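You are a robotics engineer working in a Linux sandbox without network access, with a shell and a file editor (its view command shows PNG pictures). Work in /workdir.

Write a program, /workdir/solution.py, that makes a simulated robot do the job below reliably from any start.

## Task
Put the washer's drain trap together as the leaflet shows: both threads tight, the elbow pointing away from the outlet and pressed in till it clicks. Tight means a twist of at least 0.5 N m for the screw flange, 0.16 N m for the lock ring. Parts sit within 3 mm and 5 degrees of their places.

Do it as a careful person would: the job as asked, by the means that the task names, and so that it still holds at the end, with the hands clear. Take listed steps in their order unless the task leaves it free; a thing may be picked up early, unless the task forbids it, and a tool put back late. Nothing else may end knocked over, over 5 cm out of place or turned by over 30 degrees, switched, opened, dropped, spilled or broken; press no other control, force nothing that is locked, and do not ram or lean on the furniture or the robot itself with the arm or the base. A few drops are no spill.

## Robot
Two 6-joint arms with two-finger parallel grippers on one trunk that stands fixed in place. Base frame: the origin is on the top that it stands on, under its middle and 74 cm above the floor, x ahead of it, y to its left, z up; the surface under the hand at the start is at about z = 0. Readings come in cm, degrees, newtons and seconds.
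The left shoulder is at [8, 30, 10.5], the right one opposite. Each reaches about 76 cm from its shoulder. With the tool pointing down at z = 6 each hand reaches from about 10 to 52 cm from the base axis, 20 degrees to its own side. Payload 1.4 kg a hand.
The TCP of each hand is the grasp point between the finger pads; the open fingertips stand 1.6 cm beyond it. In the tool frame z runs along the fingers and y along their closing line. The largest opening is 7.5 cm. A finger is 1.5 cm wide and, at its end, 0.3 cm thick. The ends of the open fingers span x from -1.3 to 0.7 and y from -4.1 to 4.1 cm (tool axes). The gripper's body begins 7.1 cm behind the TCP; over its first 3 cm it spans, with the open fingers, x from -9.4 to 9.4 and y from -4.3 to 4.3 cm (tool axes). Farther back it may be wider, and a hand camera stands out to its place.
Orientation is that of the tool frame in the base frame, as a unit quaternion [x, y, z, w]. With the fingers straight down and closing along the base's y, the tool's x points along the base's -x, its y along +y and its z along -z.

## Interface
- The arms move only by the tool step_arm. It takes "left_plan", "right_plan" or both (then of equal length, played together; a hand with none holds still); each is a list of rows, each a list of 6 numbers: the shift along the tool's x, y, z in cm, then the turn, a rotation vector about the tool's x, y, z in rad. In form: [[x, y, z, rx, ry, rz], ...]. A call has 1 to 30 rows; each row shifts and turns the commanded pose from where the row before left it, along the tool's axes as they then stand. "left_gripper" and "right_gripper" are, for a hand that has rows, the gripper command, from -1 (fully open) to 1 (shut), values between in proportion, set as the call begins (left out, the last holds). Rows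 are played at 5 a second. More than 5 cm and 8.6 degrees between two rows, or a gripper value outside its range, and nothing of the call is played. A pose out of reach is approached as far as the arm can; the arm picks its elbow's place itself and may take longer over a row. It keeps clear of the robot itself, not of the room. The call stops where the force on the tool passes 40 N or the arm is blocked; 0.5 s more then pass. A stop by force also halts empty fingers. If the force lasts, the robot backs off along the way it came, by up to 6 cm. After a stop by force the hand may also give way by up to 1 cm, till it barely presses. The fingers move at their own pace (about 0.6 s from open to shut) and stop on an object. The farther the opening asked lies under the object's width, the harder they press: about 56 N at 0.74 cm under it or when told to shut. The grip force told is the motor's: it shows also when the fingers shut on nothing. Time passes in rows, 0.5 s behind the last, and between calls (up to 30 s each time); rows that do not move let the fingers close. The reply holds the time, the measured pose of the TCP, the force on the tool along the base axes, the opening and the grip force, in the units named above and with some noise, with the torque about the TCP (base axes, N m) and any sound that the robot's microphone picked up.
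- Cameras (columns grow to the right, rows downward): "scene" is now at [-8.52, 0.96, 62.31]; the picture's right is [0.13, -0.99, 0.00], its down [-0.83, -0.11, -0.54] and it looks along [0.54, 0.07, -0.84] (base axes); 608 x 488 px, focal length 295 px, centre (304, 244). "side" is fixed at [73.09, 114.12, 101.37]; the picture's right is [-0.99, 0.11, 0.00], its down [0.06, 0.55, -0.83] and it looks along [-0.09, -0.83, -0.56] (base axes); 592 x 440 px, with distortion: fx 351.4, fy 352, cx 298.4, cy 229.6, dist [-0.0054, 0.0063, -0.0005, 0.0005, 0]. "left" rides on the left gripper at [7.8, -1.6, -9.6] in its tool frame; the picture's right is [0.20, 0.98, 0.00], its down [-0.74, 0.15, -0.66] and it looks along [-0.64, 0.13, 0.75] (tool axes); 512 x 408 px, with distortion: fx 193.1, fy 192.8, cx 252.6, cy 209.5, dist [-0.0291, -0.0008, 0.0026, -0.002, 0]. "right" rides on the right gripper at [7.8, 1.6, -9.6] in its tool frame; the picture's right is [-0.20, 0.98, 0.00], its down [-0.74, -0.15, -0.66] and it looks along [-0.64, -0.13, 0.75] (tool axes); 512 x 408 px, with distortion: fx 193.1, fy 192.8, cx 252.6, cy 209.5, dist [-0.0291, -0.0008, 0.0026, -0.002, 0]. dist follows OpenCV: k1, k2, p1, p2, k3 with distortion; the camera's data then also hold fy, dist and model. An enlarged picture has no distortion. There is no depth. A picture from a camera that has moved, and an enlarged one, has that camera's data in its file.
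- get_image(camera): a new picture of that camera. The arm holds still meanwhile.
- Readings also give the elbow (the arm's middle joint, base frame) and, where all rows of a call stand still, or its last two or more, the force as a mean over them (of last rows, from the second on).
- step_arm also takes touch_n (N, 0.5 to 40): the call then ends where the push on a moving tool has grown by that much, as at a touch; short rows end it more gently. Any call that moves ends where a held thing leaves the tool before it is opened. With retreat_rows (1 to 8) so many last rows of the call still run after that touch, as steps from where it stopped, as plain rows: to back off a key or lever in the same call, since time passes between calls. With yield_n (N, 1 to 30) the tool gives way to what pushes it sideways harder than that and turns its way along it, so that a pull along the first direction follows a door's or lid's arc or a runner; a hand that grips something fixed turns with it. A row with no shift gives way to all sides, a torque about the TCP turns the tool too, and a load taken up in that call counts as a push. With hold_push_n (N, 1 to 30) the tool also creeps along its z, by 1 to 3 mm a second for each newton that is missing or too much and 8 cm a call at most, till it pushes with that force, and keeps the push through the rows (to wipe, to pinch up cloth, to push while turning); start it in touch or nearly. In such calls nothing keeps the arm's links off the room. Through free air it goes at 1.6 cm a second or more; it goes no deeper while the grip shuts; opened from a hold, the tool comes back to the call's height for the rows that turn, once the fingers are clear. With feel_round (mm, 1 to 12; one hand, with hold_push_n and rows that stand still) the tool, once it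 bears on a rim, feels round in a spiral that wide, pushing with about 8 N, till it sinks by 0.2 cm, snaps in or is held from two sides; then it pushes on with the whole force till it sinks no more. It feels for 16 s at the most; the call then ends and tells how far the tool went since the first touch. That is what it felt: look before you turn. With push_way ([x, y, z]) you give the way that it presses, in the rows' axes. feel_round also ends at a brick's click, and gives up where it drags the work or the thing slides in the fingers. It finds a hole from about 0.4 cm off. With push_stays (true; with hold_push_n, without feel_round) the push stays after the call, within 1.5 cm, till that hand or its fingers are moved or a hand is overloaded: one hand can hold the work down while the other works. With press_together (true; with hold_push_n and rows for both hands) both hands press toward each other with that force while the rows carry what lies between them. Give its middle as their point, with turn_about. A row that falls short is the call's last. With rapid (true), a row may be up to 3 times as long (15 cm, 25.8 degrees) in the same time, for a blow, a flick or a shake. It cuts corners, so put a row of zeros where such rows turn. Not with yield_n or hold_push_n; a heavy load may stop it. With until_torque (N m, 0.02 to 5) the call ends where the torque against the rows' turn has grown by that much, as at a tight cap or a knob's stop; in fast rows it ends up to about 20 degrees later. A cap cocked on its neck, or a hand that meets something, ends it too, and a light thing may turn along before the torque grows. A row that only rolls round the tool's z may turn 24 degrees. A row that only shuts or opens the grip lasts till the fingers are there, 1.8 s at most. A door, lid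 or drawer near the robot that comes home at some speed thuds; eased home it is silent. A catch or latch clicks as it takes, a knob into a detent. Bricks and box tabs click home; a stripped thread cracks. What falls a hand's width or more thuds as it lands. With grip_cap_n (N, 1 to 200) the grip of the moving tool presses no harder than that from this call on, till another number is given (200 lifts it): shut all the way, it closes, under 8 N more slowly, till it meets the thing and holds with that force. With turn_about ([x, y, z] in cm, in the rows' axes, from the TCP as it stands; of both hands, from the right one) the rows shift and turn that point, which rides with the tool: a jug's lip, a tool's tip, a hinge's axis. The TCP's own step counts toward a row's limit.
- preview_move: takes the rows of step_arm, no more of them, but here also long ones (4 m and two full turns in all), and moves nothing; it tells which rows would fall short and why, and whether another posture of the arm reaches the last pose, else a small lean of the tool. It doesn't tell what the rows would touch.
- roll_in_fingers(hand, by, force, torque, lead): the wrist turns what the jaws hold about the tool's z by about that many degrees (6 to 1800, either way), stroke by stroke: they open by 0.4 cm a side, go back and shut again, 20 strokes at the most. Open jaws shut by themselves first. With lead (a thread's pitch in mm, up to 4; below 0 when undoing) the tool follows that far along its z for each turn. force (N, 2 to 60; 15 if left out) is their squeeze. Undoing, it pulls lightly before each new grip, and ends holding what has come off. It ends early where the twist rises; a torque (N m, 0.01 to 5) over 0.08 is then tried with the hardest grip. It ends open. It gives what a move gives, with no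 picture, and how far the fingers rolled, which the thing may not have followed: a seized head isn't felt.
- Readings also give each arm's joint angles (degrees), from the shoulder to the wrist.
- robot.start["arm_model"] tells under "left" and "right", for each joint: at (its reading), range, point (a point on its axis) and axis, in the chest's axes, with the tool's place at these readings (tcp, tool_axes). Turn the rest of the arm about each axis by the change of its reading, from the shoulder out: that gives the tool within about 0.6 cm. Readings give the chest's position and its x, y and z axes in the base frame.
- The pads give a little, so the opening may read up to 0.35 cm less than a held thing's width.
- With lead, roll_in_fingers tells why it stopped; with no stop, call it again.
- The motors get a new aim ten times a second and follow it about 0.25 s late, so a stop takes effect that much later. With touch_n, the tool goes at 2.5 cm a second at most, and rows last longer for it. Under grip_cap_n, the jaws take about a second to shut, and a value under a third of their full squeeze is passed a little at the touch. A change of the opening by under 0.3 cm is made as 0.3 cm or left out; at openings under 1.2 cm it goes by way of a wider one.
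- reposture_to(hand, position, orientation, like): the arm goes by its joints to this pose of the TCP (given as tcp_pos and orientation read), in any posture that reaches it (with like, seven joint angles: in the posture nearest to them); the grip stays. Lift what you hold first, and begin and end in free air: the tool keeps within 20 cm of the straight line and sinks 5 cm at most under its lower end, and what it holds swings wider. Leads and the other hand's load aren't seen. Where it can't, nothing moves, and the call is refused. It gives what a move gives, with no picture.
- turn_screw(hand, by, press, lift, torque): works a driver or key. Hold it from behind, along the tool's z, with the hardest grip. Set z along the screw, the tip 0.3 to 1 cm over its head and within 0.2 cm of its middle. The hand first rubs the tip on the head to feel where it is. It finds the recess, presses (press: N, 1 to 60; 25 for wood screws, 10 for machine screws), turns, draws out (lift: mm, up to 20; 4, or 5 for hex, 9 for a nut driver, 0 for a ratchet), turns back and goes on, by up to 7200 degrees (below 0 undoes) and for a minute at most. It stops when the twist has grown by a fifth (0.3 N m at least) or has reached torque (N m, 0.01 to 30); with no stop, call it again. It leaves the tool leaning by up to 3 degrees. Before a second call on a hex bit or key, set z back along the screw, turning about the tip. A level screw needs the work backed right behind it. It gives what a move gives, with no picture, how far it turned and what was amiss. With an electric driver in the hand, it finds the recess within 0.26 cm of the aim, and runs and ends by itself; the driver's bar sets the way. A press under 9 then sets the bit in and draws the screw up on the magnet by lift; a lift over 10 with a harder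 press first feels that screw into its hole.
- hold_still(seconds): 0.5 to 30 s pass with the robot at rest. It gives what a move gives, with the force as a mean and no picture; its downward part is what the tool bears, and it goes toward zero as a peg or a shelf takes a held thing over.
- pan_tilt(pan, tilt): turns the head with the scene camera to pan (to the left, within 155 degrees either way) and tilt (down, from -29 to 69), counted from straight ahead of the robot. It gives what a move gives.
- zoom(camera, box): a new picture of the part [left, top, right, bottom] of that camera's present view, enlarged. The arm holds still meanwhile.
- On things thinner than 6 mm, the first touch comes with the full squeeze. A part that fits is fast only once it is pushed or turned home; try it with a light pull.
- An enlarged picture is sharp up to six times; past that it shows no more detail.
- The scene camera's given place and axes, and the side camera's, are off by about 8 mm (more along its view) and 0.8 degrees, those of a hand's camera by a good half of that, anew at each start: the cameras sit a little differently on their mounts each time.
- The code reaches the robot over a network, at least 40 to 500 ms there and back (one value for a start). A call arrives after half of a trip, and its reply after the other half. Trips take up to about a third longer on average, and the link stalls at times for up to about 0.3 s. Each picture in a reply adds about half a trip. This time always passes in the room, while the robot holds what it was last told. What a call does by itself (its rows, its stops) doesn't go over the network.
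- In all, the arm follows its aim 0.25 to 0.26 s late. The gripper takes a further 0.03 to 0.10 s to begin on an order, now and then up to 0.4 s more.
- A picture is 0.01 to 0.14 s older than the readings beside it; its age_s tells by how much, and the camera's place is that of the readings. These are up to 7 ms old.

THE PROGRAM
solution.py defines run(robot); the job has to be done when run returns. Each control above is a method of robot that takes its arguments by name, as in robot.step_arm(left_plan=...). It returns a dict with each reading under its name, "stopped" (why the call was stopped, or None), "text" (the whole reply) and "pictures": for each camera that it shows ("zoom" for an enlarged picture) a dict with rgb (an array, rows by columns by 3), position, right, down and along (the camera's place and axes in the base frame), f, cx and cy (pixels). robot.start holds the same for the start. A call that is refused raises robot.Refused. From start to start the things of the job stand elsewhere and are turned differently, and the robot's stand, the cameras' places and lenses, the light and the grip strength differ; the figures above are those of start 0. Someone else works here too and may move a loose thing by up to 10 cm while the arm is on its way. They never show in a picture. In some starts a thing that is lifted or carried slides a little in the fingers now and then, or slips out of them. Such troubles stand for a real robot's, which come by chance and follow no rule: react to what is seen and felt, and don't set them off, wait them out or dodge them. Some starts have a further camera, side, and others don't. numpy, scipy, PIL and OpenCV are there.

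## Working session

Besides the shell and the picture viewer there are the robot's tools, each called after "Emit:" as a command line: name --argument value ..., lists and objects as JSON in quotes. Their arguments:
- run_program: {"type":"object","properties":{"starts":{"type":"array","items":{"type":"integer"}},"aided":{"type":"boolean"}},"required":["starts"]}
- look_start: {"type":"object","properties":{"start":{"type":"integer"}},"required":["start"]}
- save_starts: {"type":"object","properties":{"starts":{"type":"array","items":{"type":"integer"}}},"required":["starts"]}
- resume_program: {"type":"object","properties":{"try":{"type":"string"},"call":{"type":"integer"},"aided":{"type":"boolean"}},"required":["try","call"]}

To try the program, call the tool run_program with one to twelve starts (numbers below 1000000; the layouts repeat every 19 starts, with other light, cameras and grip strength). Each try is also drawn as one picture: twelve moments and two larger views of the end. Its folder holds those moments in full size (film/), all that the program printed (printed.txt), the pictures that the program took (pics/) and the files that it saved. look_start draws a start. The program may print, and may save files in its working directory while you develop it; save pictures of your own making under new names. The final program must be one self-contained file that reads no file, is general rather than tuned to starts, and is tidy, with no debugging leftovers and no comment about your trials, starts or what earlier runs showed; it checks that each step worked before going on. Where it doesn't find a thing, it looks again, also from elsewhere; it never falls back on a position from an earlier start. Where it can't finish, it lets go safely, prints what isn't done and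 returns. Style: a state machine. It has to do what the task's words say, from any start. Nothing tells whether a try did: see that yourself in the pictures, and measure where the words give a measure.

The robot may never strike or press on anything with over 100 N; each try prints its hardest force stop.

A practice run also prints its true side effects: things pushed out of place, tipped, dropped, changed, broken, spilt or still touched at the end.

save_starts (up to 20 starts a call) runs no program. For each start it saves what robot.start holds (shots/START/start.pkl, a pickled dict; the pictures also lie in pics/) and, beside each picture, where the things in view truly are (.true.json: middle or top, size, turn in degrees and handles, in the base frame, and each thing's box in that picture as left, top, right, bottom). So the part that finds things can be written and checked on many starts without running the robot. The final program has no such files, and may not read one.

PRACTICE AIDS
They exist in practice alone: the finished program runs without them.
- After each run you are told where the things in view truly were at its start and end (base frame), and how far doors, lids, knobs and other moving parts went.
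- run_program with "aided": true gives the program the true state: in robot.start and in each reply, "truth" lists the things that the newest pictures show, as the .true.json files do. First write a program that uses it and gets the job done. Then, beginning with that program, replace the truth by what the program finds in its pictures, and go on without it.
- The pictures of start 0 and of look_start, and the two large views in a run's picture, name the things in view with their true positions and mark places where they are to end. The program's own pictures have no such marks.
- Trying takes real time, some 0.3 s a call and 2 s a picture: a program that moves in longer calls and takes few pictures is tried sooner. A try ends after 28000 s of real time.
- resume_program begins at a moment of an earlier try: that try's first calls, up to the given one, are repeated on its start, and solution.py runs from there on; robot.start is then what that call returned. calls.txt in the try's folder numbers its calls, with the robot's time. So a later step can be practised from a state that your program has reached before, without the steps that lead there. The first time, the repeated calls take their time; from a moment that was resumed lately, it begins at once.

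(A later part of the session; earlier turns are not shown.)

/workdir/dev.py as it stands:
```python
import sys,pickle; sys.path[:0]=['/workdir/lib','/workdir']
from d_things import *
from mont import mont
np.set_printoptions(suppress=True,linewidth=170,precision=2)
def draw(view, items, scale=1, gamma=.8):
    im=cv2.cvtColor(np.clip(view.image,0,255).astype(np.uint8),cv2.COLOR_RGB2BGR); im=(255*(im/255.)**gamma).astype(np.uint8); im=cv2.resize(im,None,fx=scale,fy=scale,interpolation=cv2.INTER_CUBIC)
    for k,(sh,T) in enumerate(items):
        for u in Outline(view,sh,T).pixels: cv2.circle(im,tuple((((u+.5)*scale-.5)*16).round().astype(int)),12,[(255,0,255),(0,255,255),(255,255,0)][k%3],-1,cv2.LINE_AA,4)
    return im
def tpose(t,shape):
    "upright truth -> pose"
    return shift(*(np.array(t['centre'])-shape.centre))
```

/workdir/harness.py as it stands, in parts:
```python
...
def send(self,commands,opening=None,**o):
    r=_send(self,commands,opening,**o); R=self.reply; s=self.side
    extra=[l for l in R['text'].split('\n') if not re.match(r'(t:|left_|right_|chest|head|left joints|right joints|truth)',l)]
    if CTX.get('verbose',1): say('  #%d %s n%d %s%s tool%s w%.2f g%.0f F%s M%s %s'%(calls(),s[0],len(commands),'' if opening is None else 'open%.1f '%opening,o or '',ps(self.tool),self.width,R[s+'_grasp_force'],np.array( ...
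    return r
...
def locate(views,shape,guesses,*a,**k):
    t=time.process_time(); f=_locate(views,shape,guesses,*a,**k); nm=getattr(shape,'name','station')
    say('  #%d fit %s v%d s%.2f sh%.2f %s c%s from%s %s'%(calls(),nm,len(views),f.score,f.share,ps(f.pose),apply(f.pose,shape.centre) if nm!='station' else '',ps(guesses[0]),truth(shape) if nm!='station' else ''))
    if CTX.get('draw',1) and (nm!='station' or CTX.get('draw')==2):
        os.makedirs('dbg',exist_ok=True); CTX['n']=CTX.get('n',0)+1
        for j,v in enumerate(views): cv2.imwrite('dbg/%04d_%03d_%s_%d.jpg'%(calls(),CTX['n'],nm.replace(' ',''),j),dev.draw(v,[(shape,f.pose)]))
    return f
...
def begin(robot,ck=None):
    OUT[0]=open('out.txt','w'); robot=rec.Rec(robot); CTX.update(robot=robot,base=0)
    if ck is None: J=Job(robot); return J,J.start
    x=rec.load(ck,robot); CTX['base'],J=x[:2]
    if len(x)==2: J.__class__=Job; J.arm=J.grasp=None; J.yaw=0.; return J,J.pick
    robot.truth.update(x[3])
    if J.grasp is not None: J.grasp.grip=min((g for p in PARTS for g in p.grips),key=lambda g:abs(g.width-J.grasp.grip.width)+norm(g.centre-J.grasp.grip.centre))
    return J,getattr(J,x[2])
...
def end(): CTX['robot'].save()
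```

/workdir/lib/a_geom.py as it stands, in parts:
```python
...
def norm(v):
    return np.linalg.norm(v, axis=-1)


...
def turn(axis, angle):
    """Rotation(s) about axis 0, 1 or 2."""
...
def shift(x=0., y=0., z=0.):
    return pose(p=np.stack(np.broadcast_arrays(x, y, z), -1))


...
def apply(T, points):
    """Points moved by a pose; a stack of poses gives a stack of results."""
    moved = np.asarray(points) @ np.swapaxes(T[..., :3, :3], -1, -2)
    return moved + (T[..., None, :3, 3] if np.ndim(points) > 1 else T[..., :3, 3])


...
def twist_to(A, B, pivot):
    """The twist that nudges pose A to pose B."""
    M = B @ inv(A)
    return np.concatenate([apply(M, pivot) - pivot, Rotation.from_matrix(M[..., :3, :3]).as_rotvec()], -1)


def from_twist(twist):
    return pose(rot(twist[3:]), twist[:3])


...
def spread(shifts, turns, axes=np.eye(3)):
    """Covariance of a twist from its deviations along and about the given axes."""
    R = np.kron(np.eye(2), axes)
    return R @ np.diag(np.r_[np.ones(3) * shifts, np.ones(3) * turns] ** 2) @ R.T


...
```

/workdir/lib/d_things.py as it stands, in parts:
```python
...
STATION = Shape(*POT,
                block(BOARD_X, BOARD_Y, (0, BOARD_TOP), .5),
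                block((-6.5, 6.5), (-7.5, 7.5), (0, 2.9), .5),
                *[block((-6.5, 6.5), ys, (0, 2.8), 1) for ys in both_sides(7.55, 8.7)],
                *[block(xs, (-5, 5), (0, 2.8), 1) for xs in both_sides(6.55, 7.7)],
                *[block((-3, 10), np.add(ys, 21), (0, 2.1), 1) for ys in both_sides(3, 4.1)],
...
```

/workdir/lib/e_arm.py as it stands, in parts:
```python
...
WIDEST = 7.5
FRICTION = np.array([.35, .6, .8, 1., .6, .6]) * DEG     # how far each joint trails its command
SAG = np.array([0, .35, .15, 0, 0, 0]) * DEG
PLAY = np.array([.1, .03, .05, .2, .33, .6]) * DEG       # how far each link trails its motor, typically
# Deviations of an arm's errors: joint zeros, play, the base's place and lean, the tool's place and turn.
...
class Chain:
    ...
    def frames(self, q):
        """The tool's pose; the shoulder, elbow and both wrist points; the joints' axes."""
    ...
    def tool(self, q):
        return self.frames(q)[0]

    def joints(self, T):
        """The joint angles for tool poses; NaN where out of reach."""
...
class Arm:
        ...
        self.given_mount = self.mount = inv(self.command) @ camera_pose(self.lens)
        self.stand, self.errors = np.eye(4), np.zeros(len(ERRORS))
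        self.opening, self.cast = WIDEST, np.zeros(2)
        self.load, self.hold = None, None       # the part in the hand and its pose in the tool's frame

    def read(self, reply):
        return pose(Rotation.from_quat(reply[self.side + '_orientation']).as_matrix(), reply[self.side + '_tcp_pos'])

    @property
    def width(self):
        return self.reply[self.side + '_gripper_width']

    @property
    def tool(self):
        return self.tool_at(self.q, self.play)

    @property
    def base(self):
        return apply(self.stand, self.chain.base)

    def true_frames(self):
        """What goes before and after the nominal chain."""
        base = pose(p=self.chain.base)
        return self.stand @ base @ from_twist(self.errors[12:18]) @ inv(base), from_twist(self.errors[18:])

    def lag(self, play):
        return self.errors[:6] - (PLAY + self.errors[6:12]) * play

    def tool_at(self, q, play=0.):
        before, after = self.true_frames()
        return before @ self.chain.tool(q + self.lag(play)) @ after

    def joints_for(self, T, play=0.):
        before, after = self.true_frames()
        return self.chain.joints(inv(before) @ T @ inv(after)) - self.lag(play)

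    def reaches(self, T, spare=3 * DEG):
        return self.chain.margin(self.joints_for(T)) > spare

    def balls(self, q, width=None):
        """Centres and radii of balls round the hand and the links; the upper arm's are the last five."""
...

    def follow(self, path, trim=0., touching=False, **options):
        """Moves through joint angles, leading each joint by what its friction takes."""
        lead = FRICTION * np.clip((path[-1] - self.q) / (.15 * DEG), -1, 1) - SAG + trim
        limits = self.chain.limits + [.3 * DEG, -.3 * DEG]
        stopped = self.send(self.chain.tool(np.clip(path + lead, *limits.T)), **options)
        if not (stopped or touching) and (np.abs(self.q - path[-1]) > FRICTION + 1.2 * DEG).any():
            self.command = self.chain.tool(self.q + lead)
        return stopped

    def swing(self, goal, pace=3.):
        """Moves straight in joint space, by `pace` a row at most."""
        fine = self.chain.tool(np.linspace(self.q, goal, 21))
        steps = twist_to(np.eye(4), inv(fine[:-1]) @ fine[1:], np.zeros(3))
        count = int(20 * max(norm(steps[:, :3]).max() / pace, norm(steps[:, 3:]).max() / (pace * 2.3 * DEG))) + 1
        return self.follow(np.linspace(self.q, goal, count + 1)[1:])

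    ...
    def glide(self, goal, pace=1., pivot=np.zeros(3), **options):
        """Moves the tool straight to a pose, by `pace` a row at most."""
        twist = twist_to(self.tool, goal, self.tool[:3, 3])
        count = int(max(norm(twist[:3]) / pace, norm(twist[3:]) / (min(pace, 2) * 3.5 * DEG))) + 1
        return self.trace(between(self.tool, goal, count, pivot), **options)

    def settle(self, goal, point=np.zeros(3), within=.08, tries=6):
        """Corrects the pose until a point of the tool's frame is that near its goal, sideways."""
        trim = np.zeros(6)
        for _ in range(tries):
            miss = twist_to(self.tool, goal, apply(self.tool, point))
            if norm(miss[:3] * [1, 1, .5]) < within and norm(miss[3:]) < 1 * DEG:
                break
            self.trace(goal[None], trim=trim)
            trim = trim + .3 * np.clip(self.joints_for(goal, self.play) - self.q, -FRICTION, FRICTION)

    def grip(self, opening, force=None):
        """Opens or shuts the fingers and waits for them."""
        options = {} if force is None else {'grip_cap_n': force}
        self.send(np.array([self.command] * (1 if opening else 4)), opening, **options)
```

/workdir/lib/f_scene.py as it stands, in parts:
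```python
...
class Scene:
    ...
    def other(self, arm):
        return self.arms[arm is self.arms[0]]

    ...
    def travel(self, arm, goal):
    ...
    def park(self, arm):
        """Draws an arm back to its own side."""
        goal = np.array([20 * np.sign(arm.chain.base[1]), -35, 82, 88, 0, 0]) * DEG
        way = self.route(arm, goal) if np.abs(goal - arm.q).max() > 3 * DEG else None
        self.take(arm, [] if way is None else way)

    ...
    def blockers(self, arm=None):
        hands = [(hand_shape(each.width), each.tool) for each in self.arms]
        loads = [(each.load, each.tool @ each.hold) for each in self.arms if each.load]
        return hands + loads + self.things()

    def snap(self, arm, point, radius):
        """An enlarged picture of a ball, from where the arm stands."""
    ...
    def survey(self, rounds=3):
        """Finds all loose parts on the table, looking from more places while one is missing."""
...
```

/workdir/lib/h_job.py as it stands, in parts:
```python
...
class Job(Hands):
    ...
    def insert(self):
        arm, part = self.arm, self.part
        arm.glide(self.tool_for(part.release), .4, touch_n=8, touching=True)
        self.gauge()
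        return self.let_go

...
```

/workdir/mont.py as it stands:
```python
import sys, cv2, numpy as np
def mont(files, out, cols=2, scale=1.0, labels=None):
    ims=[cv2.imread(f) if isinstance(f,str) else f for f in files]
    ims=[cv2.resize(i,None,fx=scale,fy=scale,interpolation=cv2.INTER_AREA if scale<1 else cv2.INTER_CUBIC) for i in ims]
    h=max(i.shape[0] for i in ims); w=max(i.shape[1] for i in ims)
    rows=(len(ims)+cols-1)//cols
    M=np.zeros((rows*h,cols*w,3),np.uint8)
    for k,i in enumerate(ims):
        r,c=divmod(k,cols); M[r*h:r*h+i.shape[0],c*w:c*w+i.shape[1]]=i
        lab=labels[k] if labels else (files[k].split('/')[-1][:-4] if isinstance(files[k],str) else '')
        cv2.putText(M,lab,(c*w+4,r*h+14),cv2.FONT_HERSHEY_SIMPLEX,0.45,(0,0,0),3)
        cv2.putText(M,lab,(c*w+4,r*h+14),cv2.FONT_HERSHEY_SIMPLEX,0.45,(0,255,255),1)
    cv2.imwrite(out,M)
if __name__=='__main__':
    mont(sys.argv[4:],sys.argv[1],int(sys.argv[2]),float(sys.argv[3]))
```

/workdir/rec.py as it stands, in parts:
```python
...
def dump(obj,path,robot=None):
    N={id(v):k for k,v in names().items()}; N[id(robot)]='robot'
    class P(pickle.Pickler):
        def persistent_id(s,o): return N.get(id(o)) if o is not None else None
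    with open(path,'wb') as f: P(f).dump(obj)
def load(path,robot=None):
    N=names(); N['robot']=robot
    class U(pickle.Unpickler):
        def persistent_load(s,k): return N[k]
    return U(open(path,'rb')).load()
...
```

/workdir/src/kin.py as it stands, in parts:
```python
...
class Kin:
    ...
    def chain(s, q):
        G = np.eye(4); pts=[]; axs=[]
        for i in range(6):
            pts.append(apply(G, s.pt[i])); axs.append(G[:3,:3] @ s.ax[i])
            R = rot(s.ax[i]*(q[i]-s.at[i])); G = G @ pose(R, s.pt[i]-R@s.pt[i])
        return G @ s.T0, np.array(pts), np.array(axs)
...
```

```bash
cd /workdir && cat > tmp/j2.py <<'E'
import sys; sys.path.insert(0,'/workdir')
from dev import *; from h_job import *
import rec
_,S=rec.load('runs/010_start0/survey.pkl')
L=pickle.load(open('runs/013_start0/log.pkl','rb'))
a=S.arms[1]; cmd=a.command; E=[];TAU=[];N=[]
for i,(n,k,r) in enumerate(L):
    if n!='step_arm' or 'right_plan' not in k: continue
    for row in k['right_plan']: cmd=cmd@from_twist(np.array(row))
    c=a.chain.joints(cmd); T=a.read(r); q=a.chain.joints(T)
    _,P,A=a.chain.frames(q); piv=np.array([a.chain.base,P[0],P[1],P[2],P[3],P[3]])
    F=np.array(r['right_wrist_force']); M=np.array(r['right_torque'])
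    tau=(np.cross(A,T[:3,3]-piv)/100)@F+A@M
    E.append((q-c)/DEG); TAU.append(tau); N.append(len(k['right_plan']))
E=np.array(E);TAU=np.array(TAU)
for j in range(6):
    p=np.polyfit(E[:,j],TAU[:,j],1); print(j,p,'res',(TAU[:,j]-np.polyval(p,E[:,j])).std(),'tau sd',TAU[:,j].std())
for i in range(0,52): print(i,N[i],E[i],TAU[i])
E
python tmp/j2.py
```

```text
0 [0.54 0.01] res 0.25205610320354893 tau sd 0.2902471573984197
1 [0.41 0.19] res 0.6866701459876503 tau sd 0.8043134420227858
2 [0.46 0.02] res 0.9097211342744074 tau sd 0.9872133703980303
3 [-0.09  0.15] res 0.7655165310375387 tau sd 0.7693417081727292
4 [-0.03  0.02] res 0.09459298288839398 tau sd 0.09621403782410173
5 [ 0.1  -0.02] res 0.03137303787778225 tau sd 0.06617191713711977
0 12 [-0.03 -1.58  2.63  0.15 -0.83  1.22] [ 0.35  1.7   2.65  2.02 -0.13  0.04]
1 1 [ 0.19 -1.26  1.26 -0.98 -0.04  0.13] [ 0.16  0.96  1.36  0.95 -0.08  0.05]
2 1 [ 0.22 -1.28  1.29 -0.99 -0.02  0.15] [-0.22  1.06  2.06  1.69  0.09 -0.06]
3 1 [ 0.21 -1.26  1.26 -0.98 -0.03  0.14] [ 0.23  0.8   2.07  1.85 -0.11  0.04]
4 1 [ 0.21 -1.26  1.26 -0.98 -0.03  0.14] [ 0.11  0.87  1.97  1.72 -0.08  0.02]
5 1 [ 0.22 -1.23  1.23 -0.97 -0.03  0.15] [-0.11  0.99  1.9   1.55  0.03 -0.  ]
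6 1 [ 0.22 -1.23  1.23 -0.97 -0.03  0.15] [ 0.63  0.58  1.72  1.59 -0.26  0.04]
7 1 [ 0.21 -1.2   1.16 -0.93 -0.03  0.14] [-0.04  0.89  1.79  1.46  0.02  0.02]
8 1 [ 0.21 -1.2   1.16 -0.93 -0.03  0.14] [-0.2   0.9   1.89  1.6   0.04 -0.03]
9 1 [ 0.21 -1.2   1.16 -0.93 -0.03  0.14] [-0.26  1.21  1.86  1.34  0.07  0.01]
10 2 [ 0.15  0.9   2.16 -1.75  1.1   0.94] [ 0.54  0.97  0.71  0.14 -0.15  0.08]
11 1 [ 0.12  0.72  2.24 -1.47  0.79  0.62] [ 0.26  1.55  1.17  0.33 -0.01  0.02]
12 1 [ 0.01  0.58  2.04 -1.29  0.66  0.5 ] [ 0.07  0.34 -0.26 -0.53 -0.    0.03]
13 1 [-0.04  0.48  1.75 -1.05  0.56  0.43] [ 0.07 -0.   -0.67 -0.79  0.02  0.02]
14 1 [-0.19  0.26  1.68 -1.02  0.17  0.2 ] [-0.21  1.24  1.04  0.39  0.16 -0.01]
15 1 [-0.25  0.22  1.13 -0.7   0.07 -0.03] [-0.16  1.43  1.69  1.03  0.07 -0.03]
16 1 [-0.33  0.06  1.01 -0.56 -0.04 -0.12] [-0.19  0.33  0.36  0.19  0.08 -0.01]
17 1 [-0.39 -0.23  1.05 -0.58 -0.1  -0.2 ] [-0.6  -0.7  -1.41 -1.19  0.22 -0.05]
18 1 [-0.25 -0.2   0.67 -0.28 -0.2  -0.34] [-0.1   1.12  1.51  1.05  0.03 -0.06]
19 1 [-0.3  -0.5   0.77 -0.26 -0.43 -0.48] [-0.4   0.56  1.04  0.87  0.14 -0.09]
20 1 [-0.27 -0.64  0.59 -0.11 -0.48 -0.48] [-0.94 -0.54 -0.89 -0.67  0.29 -0.12]
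21 1 [-0.16 -0.68  0.25  0.17 -0.41 -0.55] [-0.26  0.15  0.42  0.4   0.09 -0.1 ]
22 1 [-0.32 -0.99  0.58 -0.01 -0.54 -0.6 ] [-0.37 -1.11 -1.36 -0.85  0.11 -0.08]
23 1 [-0.32 -0.86  0.01  0.43 -0.51 -0.51] [-0.42  0.3   1.15  1.18  0.16 -0.12]
24 1 [-0.34 -0.99 -0.17  0.66 -0.76 -0.61] [-0.18 -0.24  0.36  0.6   0.08 -0.08]
25 1 [-0.47 -1.15 -0.28  0.77 -0.9  -0.74] [-0.01 -1.3  -0.83 -0.1  -0.03 -0.09]
26 1 [-0.39 -1.09 -0.2   0.68 -0.77 -0.75] [-0.44 -0.17  0.42  0.62  0.11 -0.11]
27 1 [-0.43 -1.2  -0.32  0.63 -0.78 -0.71] [-0.3  -0.63 -0.43 -0.05  0.06 -0.09]
28 1 [-0.4  -1.28  0.1   0.39 -0.86 -0.83] [-0.23 -1.26 -1.11 -0.45  0.05 -0.08]
29 1 [-0.41 -1.33  0.02  0.43 -0.47 -0.57] [-0.03 -0.79 -0.23  0.28 -0.02 -0.06]
30 1 [-0.4  -1.35  0.04  0.45 -0.47 -0.56] [ 0.01 -0.86 -0.72 -0.25 -0.04 -0.04]
31 1 [-0.45 -0.98  0.28  0.31 -0.59 -0.58] [-0.24  0.54  1.44  1.35  0.09 -0.1 ]
32 1 [-0.42 -1.13  0.41  0.23 -0.79 -0.54] [-0.76  0.79  1.43  1.17  0.23 -0.14]
33 1 [-0.46 -1.31  0.31  0.31 -0.69 -0.49] [-0.52 -0.57 -0.53 -0.21  0.16 -0.11]
34 1 [-0.36 -1.13  0.18  0.47 -0.78 -0.52] [-0.17  0.29  1.12  1.14  0.03 -0.1 ]
35 1 [-0.22 -0.9  -0.41  0.9  -0.62 -0.42] [-0.39  0.    0.61  0.74  0.09 -0.11]
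36 1 [-0.38 -1.22 -0.27  0.66 -0.78 -0.62] [-0.23 -0.85 -0.77 -0.32  0.02 -0.07]
37 1 [-0.38 -1.37 -0.3   0.73 -0.76 -0.68] [-0.39 -1.06 -0.79 -0.19  0.07 -0.09]
38 1 [-0.54 -1.54 -0.14  0.43 -0.93 -0.72] [-0.55 -1.21 -0.96 -0.31  0.16 -0.1 ]
39 1 [-0.49 -1.65  0.14  0.31 -0.86 -0.84] [-0.41 -1.13 -0.67 -0.02  0.15 -0.07]
40 1 [-0.44 -1.58 -0.02  0.43 -0.84 -0.79] [-0.18 -0.94 -0.38  0.21  0.03 -0.08]
41 1 [-0.42 -0.76  0.03  0.41 -0.73 -0.75] [-0.37  0.16  0.73  0.74  0.09 -0.1 ]
42 1 [-0.34 -1.01  0.03  0.42 -0.74 -0.82] [-0.28 -0.73 -0.61 -0.22  0.07 -0.09]
43 1 [-0.52 -1.15  0.04  0.33 -0.88 -0.52] [-0.43 -0.38 -0.06  0.21  0.13 -0.09]
44 1 [-0.34 -1.11 -0.25  0.65 -0.7  -0.38] [-0.41  0.1   0.5   0.54  0.13 -0.09]
45 1 [-0.43 -1.23 -0.21  0.58 -0.82 -0.48] [-0.09 -0.33 -0.09  0.15 -0.02 -0.07]
46 1 [-0.6  -1.46  0.32  0.25 -1.   -0.49] [-0.42 -1.28 -0.84 -0.11  0.08 -0.07]
47 1 [-0.43 -1.04 -0.14  0.5  -0.82 -0.51] [-0.14 -0.15  0.55  0.77  0.03 -0.1 ]
48 1 [-0.52 -1.22  0.04  0.25 -0.86 -0.53] [-0.74 -0.73 -0.45 -0.02  0.23 -0.07]
49 1 [-0.36 -1.38  0.11  0.29 -0.93 -0.49] [-0.47 -0.97 -0.8  -0.28  0.14 -0.07]
50 1 [-0.4  -1.43 -0.04  0.38 -0.9  -0.47] [-0.3  -0.35  0.13  0.41  0.07 -0.08]
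51 3 [ 0.21  0.    2.22 -2.06  1.21  0.96] [0.   0.37 0.26 0.03 0.02 0.12]
```

```bash
cd /workdir && cat > tmp/j3.py <<'E'
import sys; sys.path.insert(0,'/workdir')
from dev import *; from h_job import *
import rec
_,S=rec.load('runs/010_start0/survey.pkl'); a=S.arms[1]
D=pickle.load(open('runs/013_start0/D.pkl','rb')); q0=np.array([50,28,42,78,-1,2])*DEG
B=np.kron(np.eye(2),turn(2,50*DEG).T)
for k,v in D.items():
    v=np.array(v)
    if k=='x' or k.startswith('after') or k=='still': continue
    E=np.array([B@twist_to(a.chain.tool(q0+r[6:12]*DEG),a.chain.tool(q0+r[:6]*DEG),a.chain.tool(q0+r[6:12]*DEG)[:3,3]) for r in v])*[1,1,1,57,57,57]
    print(k,'mean',E.mean(0),'sd',E.std(0))
    if k=='ramp': print(E[12:])
E
python tmp/j3.py
```

```text
ramp mean [-0.26 -0.17  0.48  0.24 -0.39  0.31] sd [0.19 0.06 0.75 0.22 0.69 0.4 ]
[[-0.34 -0.15  0.59  0.13 -0.44  0.38]
 [-0.41 -0.09  0.76  0.29 -0.53  0.58]
 [-0.46 -0.17  0.93  0.33 -0.69  0.64]
 [-0.42 -0.14  0.86  0.23 -0.65  0.66]
 [-0.4  -0.17  1.02  0.25 -0.91  0.6 ]
 [-0.41 -0.14  0.88  0.26 -0.81  0.76]
 [-0.41 -0.24  0.96  0.08 -0.89  0.32]
 [-0.42 -0.23  0.96  0.09 -0.87  0.32]
 [-0.35 -0.24  0.56  0.19 -0.41  0.35]
 [-0.38 -0.16  0.62  0.38 -0.51  0.45]
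 [-0.41 -0.21  0.8   0.32 -0.69  0.32]
 [-0.41 -0.11  0.72  0.39 -0.49  0.49]
 [-0.4  -0.04  0.81  0.3  -0.41  0.46]
 [-0.38 -0.14  1.02  0.35 -0.84  0.56]
 [-0.42 -0.15  1.14  0.3  -0.94  0.59]
 [-0.36 -0.24  1.23  0.43 -1.24  0.56]
 [-0.4  -0.22  1.17  0.31 -1.19  0.67]
 [-0.39 -0.19  1.2   0.33 -1.16  0.67]
 [-0.27 -0.2   0.53  0.25 -0.32  0.6 ]
 [-0.31 -0.14  0.72  0.23 -0.55  0.74]
 [-0.29 -0.22  0.84  0.51 -0.76  0.37]
 [-0.33 -0.12  0.93  0.44 -0.68  0.34]
 [-0.33 -0.16  1.01  0.49 -0.83  0.4 ]
 [-0.36 -0.26  0.94  0.64 -0.86  0.32]
 [-0.28 -0.17  0.84  0.48 -0.65  0.42]
 [-0.25 -0.24  0.92  0.52 -0.9   0.36]
 [-0.3  -0.08  0.99  0.61 -0.93  0.53]
 [-0.3  -0.12  1.11  0.6  -1.04  0.46]]
rep2 mean [-0.53  0.03  0.95  0.31 -0.68  0.98] sd [0.09 0.04 0.08 0.09 0.09 0.05]
rep5 mean [-0.49 -0.17  0.94  0.36 -0.69  0.64] sd [0.09 0.06 0.12 0.09 0.22 0.05]
rep15 mean [-0.47 -0.25  0.92  0.32 -0.68  0.45] sd [0.03 0.03 0.23 0.08 0.27 0.08]
ease mean [-0.44 -0.26  1.07  0.32 -0.66  0.34] sd [0.04 0.04 0.18 0.08 0.33 0.17]
dith1 mean [-0.22 -0.09  0.18  0.11  0.28 -0.27] sd [0.03 0.07 0.18 0.13 0.22 0.13]
dith2 mean [-0.32 -0.    0.06  0.12  0.54 -0.14] sd [0.05 0.07 0.22 0.07 0.22 0.12]
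dith3 mean [-0.32  0.02 -0.05 -0.06  0.76 -0.34] sd [0.03 0.08 0.16 0.17 0.18 0.18]
```

```bash
cd /workdir && cat > solution.py <<'E'
import sys; sys.path.insert(0,'/workdir')
from harness import *
def run(robot):
    J,s=begin(robot,'/workdir/runs/010_start0/survey.pkl'); CTX['verbose']=0
    a=J.arms[1]; D={}; rng=np.random.default_rng(0)
    def cmdq(): return a.chain.joints(a.command)
    def A0(g): a.send(a.chain.tool(cmdq()+.7*(g-a.q))[None])
    def A1(g):
        err=g-a.q; pull=cmdq()-a.q+SAG; sg=np.sign(err)
        need=np.abs(err)>np.array([.06,.1,.2,.2,.15,.4])*DEG
        pull=np.where(need,sg*np.maximum(pull*sg,.5*FRICTION)+.7*err,.6*pull)
        a.send(a.chain.tool(a.q+pull-SAG)[None])
    def A2(g):
        T=a.chain.tool(a.q); p=apply(T,4*Z); pull=cmdq()-a.q+SAG
        miss=twist_to(T,a.chain.tool(g),p); W=np.array([1/.05,1/.05,1/.1,1/DEG,1/DEG,.5/DEG])
        Jm=np.array([twist_to(T,a.chain.tool(a.q+1e-3*e),p)/1e-3 for e in np.eye(6)]).T*W[:,None]
        best=None
        for m in range(64):
            use=np.array([(m>>k)&1 for k in range(6)],bool); dq=np.zeros(6)
            if m: dq[use]=np.linalg.solve(Jm[:,use].T@Jm[:,use]+np.eye(use.sum())/DEG**2,Jm[:,use].T@(W*miss))
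            c=((Jm@dq-W*miss)**2).sum()+(dq**2).sum()/DEG**2+(use*np.where(dq*pull>0,.5,1.5)).sum()
            if best is None or c<best[0]: best=(c,dq,use)
        _,err,need=best; sg=np.sign(err)
        pull=np.where(need,sg*np.maximum(pull*sg,.55*FRICTION)+.8*err,.5*pull)
        a.send(a.chain.tool(a.q+pull-SAG)[None])
    for q0 in (np.array([50,28,42,78,-1,2])*DEG,np.array([30,5,85,65,10,20])*DEG):
        J.travel(a,q0)
        for i in range(6):
            for name,f in (('A0',A0),('A1',A1),('A2',A2)):
                G=shift(*rng.normal(0,.5,3))@a.tool_at(q0)
                a.glide(shift(*rng.normal(0,.3,2),2.5)@G,1.)
                a.glide(G,.4); g=a.joints_for(G); T=a.chain.tool(g); p=apply(T,4*Z)
                tr=[twist_to(T,a.chain.tool(a.q),p)]
                for k in range(7): f(g); tr.append(twist_to(T,a.chain.tool(a.q),p))
                D.setdefault(name,[]).append(tr)
    pickle.dump(D,open('D.pkl','wb'))
    end()
E
```

```text
(no output)
```

Emit:
resume_program --try "010_start0" --call 57

```text
start 0: the program ran to its end; ended at 418 s after 326 calls; force stops 0; side effects: none; picture: runs/014_start0/film.png
truly, at the start (base frame, cm): water seal cup middle [44.9, -10.6, 3.7], turned 0.0 degrees; flange gasket middle [40.0, 28.0, 2.4], turned -90.0 degrees; odour pipe middle [40.5, -20.3, 5.6], turned -37.0 degrees; lint basket middle [25.0, 19.5, 3.6], turned -90.0 degrees; rubber bush middle [13.9, 19.7, 1.1], turned -38.0 degrees; screw flange middle [28.5, -15.8, 3.3], turned -90.0 degrees; lock ring middle [21.9, 32.3, 2.6], turned -96.0 degrees; hose elbow middle [16.3, 5.0, 1.7], turned 36.0 degrees; yellow t-shirt middle [35.0, -48.1, 0.2], its own corners (two of the hem, then the upper outer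 ends) [[51.7, -25.0, 0.2], [18.4, -25.0, 0.2], [9.8, -59.6, 0.3], [60.2, -59.6, 0.3]], the middle of its top edge [35.0, -68.4, 0.2], 100% lying open; trap pot middle [36.5, 7.6, 5.5], turned -90.0 degrees; trap board middle [34.5, 7.0, 1.5], turned -90.0 degrees; trap leaflet middle [62.7, 10.8, 13.3], turned -94.0 degrees
truly, at the end (base frame, cm): water seal cup middle [44.9, -10.6, 3.7], turned 0.0 degrees; flange gasket middle [40.0, 28.0, 2.4], turned -90.0 degrees; odour pipe middle [40.5, -20.3, 5.6], turned -37.0 degrees; lint basket middle [25.0, 19.5, 3.6], turned -90.0 degrees; rubber bush middle [13.9, 19.7, 1.1], turned -38.0 degrees; screw flange middle [28.5, -15.8, 3.3], turned -90.0 degrees; lock ring middle [21.9, 32.3, 2.6], turned -96.0 degrees; hose elbow middle [16.3, 5.0, 1.7], turned 36.0 degrees; trap pot middle [36.5, 7.6, 5.5], turned -90.0 degrees; trap board middle [34.5, 7.0, 1.5], turned -90.0 degrees; trap leaflet middle [62.7, 10.8, 13.3], turned -94.0 degrees; yellow t-shirt middle [35.0, -48.1, 0.2], its own corners (two of the hem, then the upper outer ends) [[51.7, -25.0, 0.2], [18.4, -25.0, 0.2], [9.8, -59.6, 0.3], [60.2, -59.6, 0.3]], the middle of its top edge [35.0, -68.4, 0.2], 100% lying open
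```

```bash
cd /workdir && python - <<'E'
import pickle,numpy as np
np.set_printoptions(suppress=True,linewidth=200,precision=2)
D=pickle.load(open('runs/014_start0/D.pkl','rb'))
for k,v in D.items():
    v=np.array(v); lat=np.linalg.norm(v[...,:2],axis=-1)
    print(k); 
    for sl in (slice(0,6),slice(6,12)):
        print('  lat',np.sqrt((lat[sl]**2).mean(0)),' z',np.sqrt((v[sl,:,2]**2).mean(0)),'rot',np.sqrt((v[sl,:,3:]**2).sum(-1).mean(0))*57, 'first',v[sl,0,:3].mean(0))
    print('  hit',[int(np.argmax(r)) if r.any() else -1 for r in (lat<.08)&(abs(v[...,2])<.12)])
E
```

```text
A0
  lat [0.29 0.26 0.2  0.13 0.1  0.11 0.1  0.09]  z [1.06 0.57 0.24 0.21 0.21 0.23 0.34 0.32] rot [1.66 1.05 0.6  0.55 0.48 0.41 0.48 0.44] first [ 0.11  0.03 -1.02]
  lat [0.2  0.2  0.13 0.15 0.14 0.13 0.09 0.08]  z [0.59 0.17 0.23 0.28 0.24 0.21 0.15 0.14] rot [1.51 0.99 0.71 0.45 0.46 0.44 0.4  0.35] first [ 0.18 -0.02  0.44]
  hit [-1, 3, 5, -1, 2, -1, -1, 7, 4, -1, -1, 4]
A1
  lat [0.28 0.15 0.15 0.14 0.2  0.18 0.13 0.09]  z [1.03 0.5  0.35 0.38 0.22 0.2  0.16 0.09] rot [1.57 0.78 0.6  0.51 0.51 0.54 0.39 0.41] first [ 0.05  0.07 -0.8 ]
  lat [0.19 0.15 0.19 0.21 0.17 0.14 0.12 0.12]  z [0.45 0.19 0.21 0.2  0.21 0.14 0.14 0.15] rot [1.16 0.62 0.4  0.47 0.45 0.39 0.32 0.28] first [0.08 0.1  0.28]
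  hit [-1, 7, 2, -1, -1, 5, 3, -1, 2, -1, -1, -1]
A2
  lat [0.19 0.08 0.12 0.09 0.08 0.11 0.1  0.07]  z [0.93 0.28 0.25 0.15 0.17 0.08 0.08 0.07] rot [1.63 0.93 0.91 0.84 0.83 0.89 0.86 0.87] first [ 0.06  0.02 -0.64]
  lat [0.18 0.12 0.09 0.06 0.07 0.05 0.06 0.06]  z [0.26 0.18 0.14 0.18 0.17 0.16 0.1  0.07] rot [0.94 1.09 1.05 1.01 1.03 1.06 1.05 0.98] first [ 0.12 -0.    0.06]
  hit [2, 1, 3, 2, 4, 1, 2, 2, 7, 1, 2, 6]
```

```bash
cd /workdir && cat > tmp/j4.py <<'E'
import sys; sys.path.insert(0,'/workdir')
from dev import *; from h_job import *
import rec
_,S=rec.load('runs/010_start0/survey.pkl')
L=pickle.load(open('runs/014_start0/log.pkl','rb'))
a=S.arms[1]; cmd=a.command; q=a.q
for i,(n,k,r) in enumerate(L):
    if n!='step_arm' or 'right_plan' not in k: continue
    c0=a.chain.joints(cmd)
    for row in k['right_plan']: cmd=cmd@from_twist(np.array(row))
    c=a.chain.joints(cmd); T=a.read(r); qq=a.chain.joints(T)
    if len(k['right_plan'])>1 and (i<75 or 170<i<230): print(i,len(k['right_plan']),'q',(qq/DEG).round(),'dq',(qq-q)/DEG,'e',(qq-c)/DEG,'dz %.2f'%(T[2,3]-cmd[2,3]))
    q=qq
E
python tmp/j4.py
```

```text
1 12 q [50. 27. 44. 77. -1.  3.] dq [ 29.01  58.67 -57.15 -17.66   6.08 -34.66] e [-0.03 -1.58  2.63  0.15 -0.83  1.22] dz -0.28
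2 3 q [50. 31. 29. 87. -1.  1.] dq [ -0.81   4.29 -14.49   9.51   0.32  -1.53] e [ 0.32 -1.35  1.51 -1.97 -0.61  0.76] dz 0.56
3 9 q [50. 29. 41. 78. -1.  1.] dq [ 0.47 -2.18 11.79 -8.16  0.11 -0.02] e [-0.25  1.43 -0.4   0.83 -0.44  0.02] dz -1.03
11 3 q [51. 33. 25. 88. -1.  3.] dq [  0.63   4.95 -14.89   8.96   0.4    0.91] e [-0.24 -0.92  0.67 -1.67 -0.52 -0.72] dz 0.64
12 9 q [50. 31. 37. 80. -1.  3.] dq [-0.1  -2.06 11.76 -8.2  -0.2   0.14] e [-0.11  1.37 -0.53  0.94 -0.32 -0.67] dz -0.95
20 2 q [50. 28. 40. 81. -1.  2.] dq [-0.3  -2.71  2.36  0.83 -0.07 -0.5 ] e [ 0.52  0.76  0.36 -1.43  0.69  0.55] dz -0.57
21 6 q [50. 27. 47. 74. -1.  2.] dq [ 0.32 -0.69  7.31 -6.73  0.07 -0.24] e [-0.21  1.78 -0.93  1.26 -0.26  0.73] dz -1.05
29 4 q [50. 29. 33. 84. -1.  2.] dq [ -0.13   3.09 -14.33  10.38   0.    -0.38] e [-0.06 -2.09  2.76 -2.32 -0.04  0.79] dz 0.49
30 8 q [50. 29. 44. 78. -1.  1.] dq [-0.23 -0.64 10.23 -6.88 -0.11 -0.68] e [ 0.27  1.5  -0.52  0.94  0.34  0.48] dz -1.02
38 3 q [51. 32. 27. 86. -0.  4.] dq [  1.16   5.9  -17.4    9.71   0.7    1.37] e [-0.17 -1.42  1.47 -1.89 -0.43 -0.58] dz 0.64
39 10 q [50. 29. 41. 77. -0.  3.] dq [-0.76 -3.89 14.16 -9.3   0.01 -0.25] e [ 0.16  0.98 -0.25  0.61 -0.18  0.62] dz -0.73
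47 3 q [49. 29. 35. 84. -1.  1.] dq [-1.27 -0.08 -6.43  6.01 -0.84 -1.61] e [ 0.06 -0.62  1.81 -1.63  0.35  0.67] dz -0.26
48 8 q [50. 26. 45. 76. -2.  1.] dq [ 0.17 -2.73 10.51 -8.07 -0.47 -0.49] e [-0.03  1.04 -0.21  0.66  0.32  0.34] dz -0.80
56 4 q [51. 29. 33. 85. -1.  2.] dq [  1.08   2.68 -13.67   9.9    1.     1.45] e [-0.33 -1.64  2.01 -1.83 -0.62 -0.49] dz 0.47
57 10 q [50. 28. 44. 77. -1.  3.] dq [-0.13 -0.89 11.24 -7.86  0.24  1.14] e [-0.14  1.02 -0.19  0.65 -0.68 -0.29] dz -0.79
65 3 q [49. 33. 28. 87. -1.  1.] dq [ -1.05   6.38 -16.6   10.01  -0.23  -1.03] e [ 0.2  -1.74  1.77 -2.05  0.83  0.73] dz 0.74
66 8 q [49. 29. 42. 78. -1.  1.] dq [ 0.07 -3.73 14.5  -9.11 -0.43 -0.27] e [ 0.02  1.58 -0.75  1.03  0.68  0.56] dz -0.98
74 4 q [51. 33. 24. 89. -1.  4.] dq [  1.73   5.5  -19.32  12.08   0.79   2.61] e [-0.42 -1.84  2.24 -2.15 -0.98 -0.6 ] dz 0.61
174 3 q [29.  4. 80. 70.  9. 19.] dq [-2.35 -1.48 -4.35  4.84 -1.21 -2.18] e [ 0.06  0.89  1.48 -1.31  0.46  0.49] dz -1.18
175 7 q [30.  5. 85. 64. 10. 19.] dq [ 0.88  0.24  4.54 -6.18  0.2   0.81] e [-0.36 -1.2  -0.15  0.59 -0.79 -0.33] dz 0.72
183 3 q [31.  6. 79. 71. 11. 22.] dq [ 1.76 -0.18 -5.55  6.32  0.87  2.69] e [-0.27  0.17  1.93 -1.58 -0.72 -0.53] dz -1.00
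184 6 q [30.  6. 84. 65. 10. 21.] dq [-1.06  0.15  5.23 -5.97 -0.53 -1.12] e [ 0.34  0.15 -0.17  0.83  0.34  0.73] dz -0.08
192 4 q [31.  2. 82. 71. 10. 20.] dq [ 0.62 -3.6  -3.33  7.35  0.02 -0.76] e [-0.21  0.59  1.6  -1.19 -0.16  0.79] dz -1.08
193 8 q [30.  2. 86. 65. 10. 19.] dq [-1.47  0.41  4.82 -6.66 -0.65 -1.11] e [ 0.12 -1.07 -0.11  0.52  0.38  0.41] dz 0.63
201 3 q [31.  4. 79. 71. 10. 21.] dq [ 0.75  0.27 -6.5   4.9   0.37  1.11] e [-0.36 -1.17  1.42 -1.51 -0.79 -0.9 ] dz 0.06
202 9 q [30.  4. 86. 65. 10. 21.] dq [-0.57  0.11  6.19 -5.9  -0.04 -0.28] e [ 0.2  -0.43 -0.41  0.95 -0.29  0.3 ] dz 0.37
210 3 q [32.  5. 77. 72. 11. 22.] dq [ 1.45  0.46 -8.42  6.79  0.77  1.61] e [-0.4  -1.29  1.46 -1.4  -0.73 -0.63] dz 0.11
211 9 q [31.  5. 84. 66. 11. 22.] dq [-0.61 -0.03  7.26 -6.23 -0.16  0.01] e [ 0.14 -0.07 -0.01  0.81  0.1  -0.44] dz -0.05
219 3 q [30.  5. 79. 71. 10. 21.] dq [-0.75  0.2  -5.8   5.3  -0.39 -0.82] e [ 0.36 -0.65  1.66 -1.39  0.57  0.91] dz -0.36
220 8 q [30.  5. 84. 64. 10. 19.] dq [-0.63 -0.07  5.41 -6.52 -0.47 -1.82] e [ 0.03 -1.27  0.34  0.34  0.16  0.39] dz 0.54
228 4 q [29.  2. 82. 71. 10. 19.] dq [-1.93 -4.08 -1.92  5.39 -0.88 -1.08] e [ 0.34  0.64  1.53 -1.06  0.72  0.66] dz -1.07
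229 8 q [29.  2. 87. 65.  9. 19.] dq [ 0.69  0.18  5.07 -6.14 -0.28 -0.87] e [-0.3  -0.88 -0.3   0.97  0.51  0.53] dz 0.57
```

```bash
cd /workdir && cat > tmp/j5.py <<'E'
import sys,glob; sys.path.insert(0,'/workdir')
from dev import *; from h_job import *
import rec
rows=[]
def lever(ch,q):
    T,P,A=ch.frames(q); piv=np.array([ch.base,P[0],P[1],P[2],P[3],P[3]])
    # hand mass, forearm mass levers
    hand=apply(T,np.array([-3.,0,-10]))
    return -np.cross(A,hand-piv)[:,2], -np.cross(A,(P[1]+P[2])/2-piv)[:,2]*[0,1,1,0,0,0]
def eat(path,S,tag):
    L=pickle.load(open(path,'rb'))
    A={a.side:a for a in S.arms} if S else {s:Arm(type('r',(),{'start':L[0][2]}),s) for s in('left','right')}
    cmd={s:a.command for s,a in A.items()}; q={s:a.q for s,a in A.items()}
    for n,k,r in L:
        if n!='step_arm': continue
        s='left' if 'left_plan' in k else 'right'; a=A[s]; cs=[a.chain.joints(cmd[s])]
        for row in k[s+'_plan']: cmd[s]=cmd[s]@from_twist(np.array(row)); cs.append(a.chain.joints(cmd[s]))
        if r['stopped']: break
        qq=a.chain.joints(a.read(r))
        if len(cs)>2: rows.append((tag,s,qq,(qq-q[s])/DEG,(cs[-1]-cs[-2])/DEG,(qq-cs[-1])/DEG,*lever(a.chain,qq)))
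        q[s]=qq
for st in (0,3,8,12,15,6): eat(f'runs/010_start{st}/log.pkl',None,st)
for r in (11,13,14): eat(f'runs/0{r}_start0/log.pkl',rec.load('runs/010_start0/survey.pkl')[1],100)
tag=np.array([r[0] for r in rows]); side=np.array([r[1] for r in rows]); Q,DQ,V,E,L1,L2=[np.array([r[k] for r in rows]) for k in range(2,8)]
for j in range(6):
    m=(abs(DQ[:,j])>1.5)&(DQ[:,j]*V[:,j]>0); sg=np.sign(DQ[:,j]); l=L1[:,j]/30
    A=np.c_[l,-sg,-sg*abs(l),-V[:,j]][m]; x=np.linalg.lstsq(A,E[m,j],rcond=None)[0]; res=E[m,j]-A@x
    print(j,m.sum(),'grav,f0,fload,visc',x.round(3),'res %.2f'%res.std(),'lever range',l.min().round(2),l.max().round(2))
    print('    f by run',[(int(t),s[0],round(float((-res*sg[m])[(tag[m]==t)&(side[m]==s)].mean()),2),round(float(res[(tag[m]==t)&(side[m]==s)].mean()),2)) for t in np.unique(tag) for s in('left','right') if ((tag[m]==t)&(side[m]==s)).sum()>3])
E
python tmp/j5.py
```

```text
0 281 grav,f0,fload,visc [0.   0.31 0.   0.  ] res 0.34 lever range -0.0 -0.0
    f by run [(0, 'l', 0.1, -0.01), (0, 'r', -0.02, 0.02), (3, 'l', 0.13, -0.09), (3, 'r', -0.08, -0.12), (6, 'l', -0.1, 0.19), (6, 'r', 0.07, -0.12), (8, 'l', 0.12, -0.08), (8, 'r', 0.15, 0.24), (12, 'l', 0.04, -0.07), (12, 'r', 0.1, 0.03), (15, 'l', -0.02, 0.22), (15, 'r', 0.0, 0.04), (100, 'r', -0.1, -0.18)]
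1 259 grav,f0,fload,visc [-0.02 -0.15  0.98 -0.02] res 0.31 lever range 0.18 1.45
    f by run [(0, 'l', -0.15, 0.02), (0, 'r', 0.03, 0.04), (3, 'l', 0.01, 0.07), (3, 'r', -0.01, -0.0), (6, 'l', -0.0, 0.12), (6, 'r', -0.04, 0.12), (8, 'l', 0.06, 0.11), (8, 'r', -0.06, 0.15), (12, 'l', 0.05, -0.13), (12, 'r', -0.03, 0.13), (15, 'l', 0.01, 0.13), (15, 'r', 0.03, -0.05), (100, 'r', 0.06, -0.22)]
2 343 grav,f0,fload,visc [ 0.27  1.3  -0.7   0.1 ] res 0.51 lever range 0.77 1.2
    f by run [(0, 'l', 0.06, -0.1), (0, 'r', 0.13, -0.05), (3, 'l', -0.01, -0.14), (3, 'r', -0.04, -0.06), (6, 'l', -0.08, -0.31), (6, 'r', 0.03, -0.22), (8, 'l', 0.03, -0.16), (8, 'r', 0.19, -0.2), (12, 'l', 0.11, 0.1), (12, 'r', -0.1, -0.29), (15, 'l', -0.06, -0.25), (15, 'r', 0.23, 0.22), (100, 'r', -0.06, 0.17)]
3 320 grav,f0,fload,visc [0.23 0.4  0.94 0.3 ] res 0.37 lever range -0.06 0.36
    f by run [(0, 'l', -0.02, 0.14), (0, 'r', 0.11, -0.07), (3, 'l', -0.06, 0.01), (3, 'r', 0.09, 0.08), (6, 'l', -0.31, 0.11), (6, 'r', 0.08, 0.17), (8, 'l', -0.01, 0.07), (8, 'r', 0.06, 0.07), (12, 'l', -0.1, -0.01), (12, 'r', 0.07, 0.13), (15, 'l', -0.0, 0.13), (15, 'r', 0.05, -0.2), (100, 'r', -0.0, -0.06)]
4 216 grav,f0,fload,visc [0.57 0.4  2.39 0.25] res 0.33 lever range -0.17 0.16
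    f by run [(0, 'l', 0.06, 0.08), (0, 'r', 0.0, 0.23), (3, 'l', -0.12, -0.02), (3, 'r', -0.1, -0.07), (6, 'l', 0.0, 0.24), (6, 'r', 0.19, -0.07), (8, 'l', 0.09, -0.11), (8, 'r', 0.04, 0.2), (12, 'l', -0.07, -0.06), (12, 'r', 0.07, 0.14), (15, 'l', -0.1, 0.15), (15, 'r', -0.0, 0.19), (100, 'r', 0.13, -0.11)]
5 260 grav,f0,fload,visc [3.58 0.49 3.31 0.21] res 0.38 lever range -0.03 0.03
    f by run [(0, 'l', -0.0, -0.26), (0, 'r', 0.07, 0.06), (3, 'l', 0.04, -0.2), (3, 'r', 0.03, -0.18), (6, 'l', -0.13, 0.03), (6, 'r', -0.08, -0.2), (8, 'l', 0.11, -0.12), (8, 'r', 0.03, 0.21), (12, 'l', 0.09, -0.11), (12, 'r', -0.02, -0.05), (15, 'l', -0.16, 0.23), (15, 'r', -0.01, 0.0), (100, 'r', -0.01, -0.05)]
```

```bash
cd /workdir && python - <<'E'
s=open('lib/e_arm.py').read()
s=s.replace("""FRICTION = np.array([.35, .6, .8, 1., .6, .6]) * DEG     # how far each joint trails its command
SAG = np.array([0, .35, .15, 0, 0, 0]) * DEG
""","""FRICTION = np.array([.3, .83, .7, .8, .55, .55]) * DEG   # how far each joint trails its command
SAG = np.array([0, 0, .3, 0, 0, 0]) * DEG
SUBSETS = np.arange(1, 64)[:, None] >> np.arange(6) & 1  # every choice of joints
""")
a=s.index("    def follow(self"); b=s.index("    def swing(self")
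s=s[:a]+'''    @property
    def friction(self):
        """How far the joints trail their command; the shoulder's share grows with the hand's distance."""
        reach = norm(apply(self.chain.tool(self.q), -10 * Z)[:2] - self.chain.base[:2]) - self.chain.shoulder
        return FRICTION * [1, max(reach / 30, .3), 1, 1, 1, 1]

    @property
    def pull(self):
        """How far the joints' commands lead them."""
        return np.nan_to_num(self.chain.joints(self.command) - self.q + SAG)

    def aims(self, q):
        return self.chain.tool(np.clip(q - SAG, *(self.chain.limits + [.3 * DEG, -.3 * DEG]).T))

    def follow(self, path, touching=False, **options):
        """Moves through joint angles, leading each joint by what its friction takes."""
        friction, leads = self.friction, [self.pull]
        for step in np.diff([self.q, *path], axis=0):
            leads.append(np.clip(leads[-1] + 8 * step, -friction, friction))
        stopped = self.send(self.aims(path + leads[1:]), **options)
        if not (stopped or touching) and (np.abs(self.q - path[-1]) > friction + 1.5 * DEG).any():
            self.command = self.aims(self.q + leads[-1])
        return stopped

'''+s[b:]
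a=s.index("    def settle(self"); b=s.index("    def grip(self")
s=s[:a]+'''    def settle(self, goal, point=np.zeros(3), within=.08, tries=8):
        """Brings a point of the tool that near its goal. Each step moves few joints, best those already pulling."""
        weights = 1 / np.array([.05, .05, .09, DEG, DEG, 2 * DEG])
        for _ in range(tries):
            about, pull, friction = apply(self.tool, point), self.pull, self.friction
            miss = twist_to(self.tool, goal, about)
            if norm(miss[:2]) < within and abs(miss[2]) < 1.5 * within and norm(miss[3:5]) < 1.5 * DEG:
                break
            rates = twist_to(self.tool, self.tool_at(self.q + 1e-3 * np.eye(6), self.play), about) / 1e-3
            J = rates * weights * SUBSETS[..., None]
            steps = np.linalg.solve(J @ J.transpose(0, 2, 1) + np.eye(6) / DEG ** 2, J @ (miss * weights)[:, None])[..., 0]
            costs = norm((steps @ rates - miss) * weights) ** 2 + norm(steps / DEG) ** 2
            step = steps[(costs + (SUBSETS * np.where(steps * pull > 0, .5, 1.5)).sum(1)).argmin()]
            way = np.sign(step)
            lead = way * np.clip(pull * way, .55 * friction, friction + .8 * DEG) + .8 * step
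            self.send(self.aims(self.q + np.where(way != 0, lead, .5 * pull))[None])

'''+s[b:]
open('lib/e_arm.py','w').write(s)
E
cat > solution.py <<'E'
import sys; sys.path.insert(0,'/workdir')
from harness import *
def run(robot):
    J,s=begin(robot,'/workdir/runs/010_start0/survey.pkl'); CTX['verbose']=0
    D=[]; rng=np.random.default_rng(0)
    for a,q0 in ((J.arms[1],[50,28,42,78,-1,2]),(J.arms[1],[42,25,45,85,20,40]),(J.arms[0],[-37,11,60,83,1,1])):
        q0=np.array(q0)*DEG
        J.park(J.other(a)); J.travel(a,q0)
        for i in range(30):
            d=rng.uniform(-1,1,6)*np.array([1,1,1.5,2,2,3])*DEG
            g=np.where(rng.random(6)<.6,q0+d,a.q); qb=a.q
            a.follow(np.linspace(a.q,g,3)[1:])
            v=J.snap(a,np.array([0,0,6.]),12); v.blockers=v.blockers[:2]
            f=locate([v],STATION,[np.eye(4)],spread(.3,1*DEG),1.,.08,0,POT_TOP)
            D.append((a.side,qb,a.q,a.pull,a.play,a.tool@a.mount,inv(f.pose)@v.camera,f.information,f.score))
    pickle.dump(D,open('D.pkl','wb'))
    end()
E
```

```text
(no output)
```

Emit:
resume_program --try "010_start0" --call 57

```text
start 0: the program ran to its end; ended at 215 s after 184 calls; force stops 0; side effects: none; picture: runs/015_start0/film.png
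truly, at the start (base frame, cm): water seal cup middle [44.9, -10.6, 3.7], turned 0.0 degrees; flange gasket middle [40.0, 28.0, 2.4], turned -90.0 degrees; odour pipe middle [40.5, -20.3, 5.6], turned -37.0 degrees; lint basket middle [25.0, 19.5, 3.6], turned -90.0 degrees; rubber bush middle [13.9, 19.7, 1.1], turned -38.0 degrees; screw flange middle [28.5, -15.8, 3.3], turned -90.0 degrees; lock ring middle [21.9, 32.3, 2.6], turned -96.0 degrees; hose elbow middle [16.3, 5.0, 1.7], turned 36.0 degrees; yellow t-shirt middle [35.0, -48.1, 0.2], its own corners (two of the hem, then the upper outer ends) [[51.7, -25.0, 0.2], [18.4, -25.0, 0.2], [9.8, -59.6, 0.3], [60.2, -59.6, 0.3]], the middle of its top edge [35.0, -68.4, 0.2], 100% lying open; trap pot middle [36.5, 7.6, 5.5], turned -90.0 degrees; trap board middle [34.5, 7.0, 1.5], turned -90.0 degrees; trap leaflet middle [62.7, 10.8, 13.3], turned -94.0 degrees
truly, at the end (base frame, cm): water seal cup middle [44.9, -10.6, 3.7], turned 0.0 degrees; flange gasket middle [40.0, 28.0, 2.4], turned -90.0 degrees; odour pipe middle [40.5, -20.3, 5.6], turned -37.0 degrees; lint basket middle [25.0, 19.5, 3.6], turned -90.0 degrees; rubber bush middle [13.9, 19.7, 1.1], turned -38.0 degrees; screw flange middle [28.5, -15.8, 3.3], turned -90.0 degrees; lock ring middle [21.9, 32.3, 2.6], turned -96.0 degrees; hose elbow middle [16.3, 5.0, 1.7], turned 36.0 degrees; trap pot middle [36.5, 7.6, 5.5], turned -90.0 degrees; trap board middle [34.5, 7.0, 1.5], turned -90.0 degrees; trap leaflet middle [62.7, 10.8, 13.3], turned -94.0 degrees; yellow t-shirt middle [35.0, -48.1, 0.2], its own corners (two of the hem, then the upper outer ends) [[51.7, -25.0, 0.2], [18.4, -25.0, 0.2], [9.8, -59.6, 0.3], [60.2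, -59.6, 0.3]], the middle of its top edge [35.0, -68.4, 0.2], 100% lying open
```

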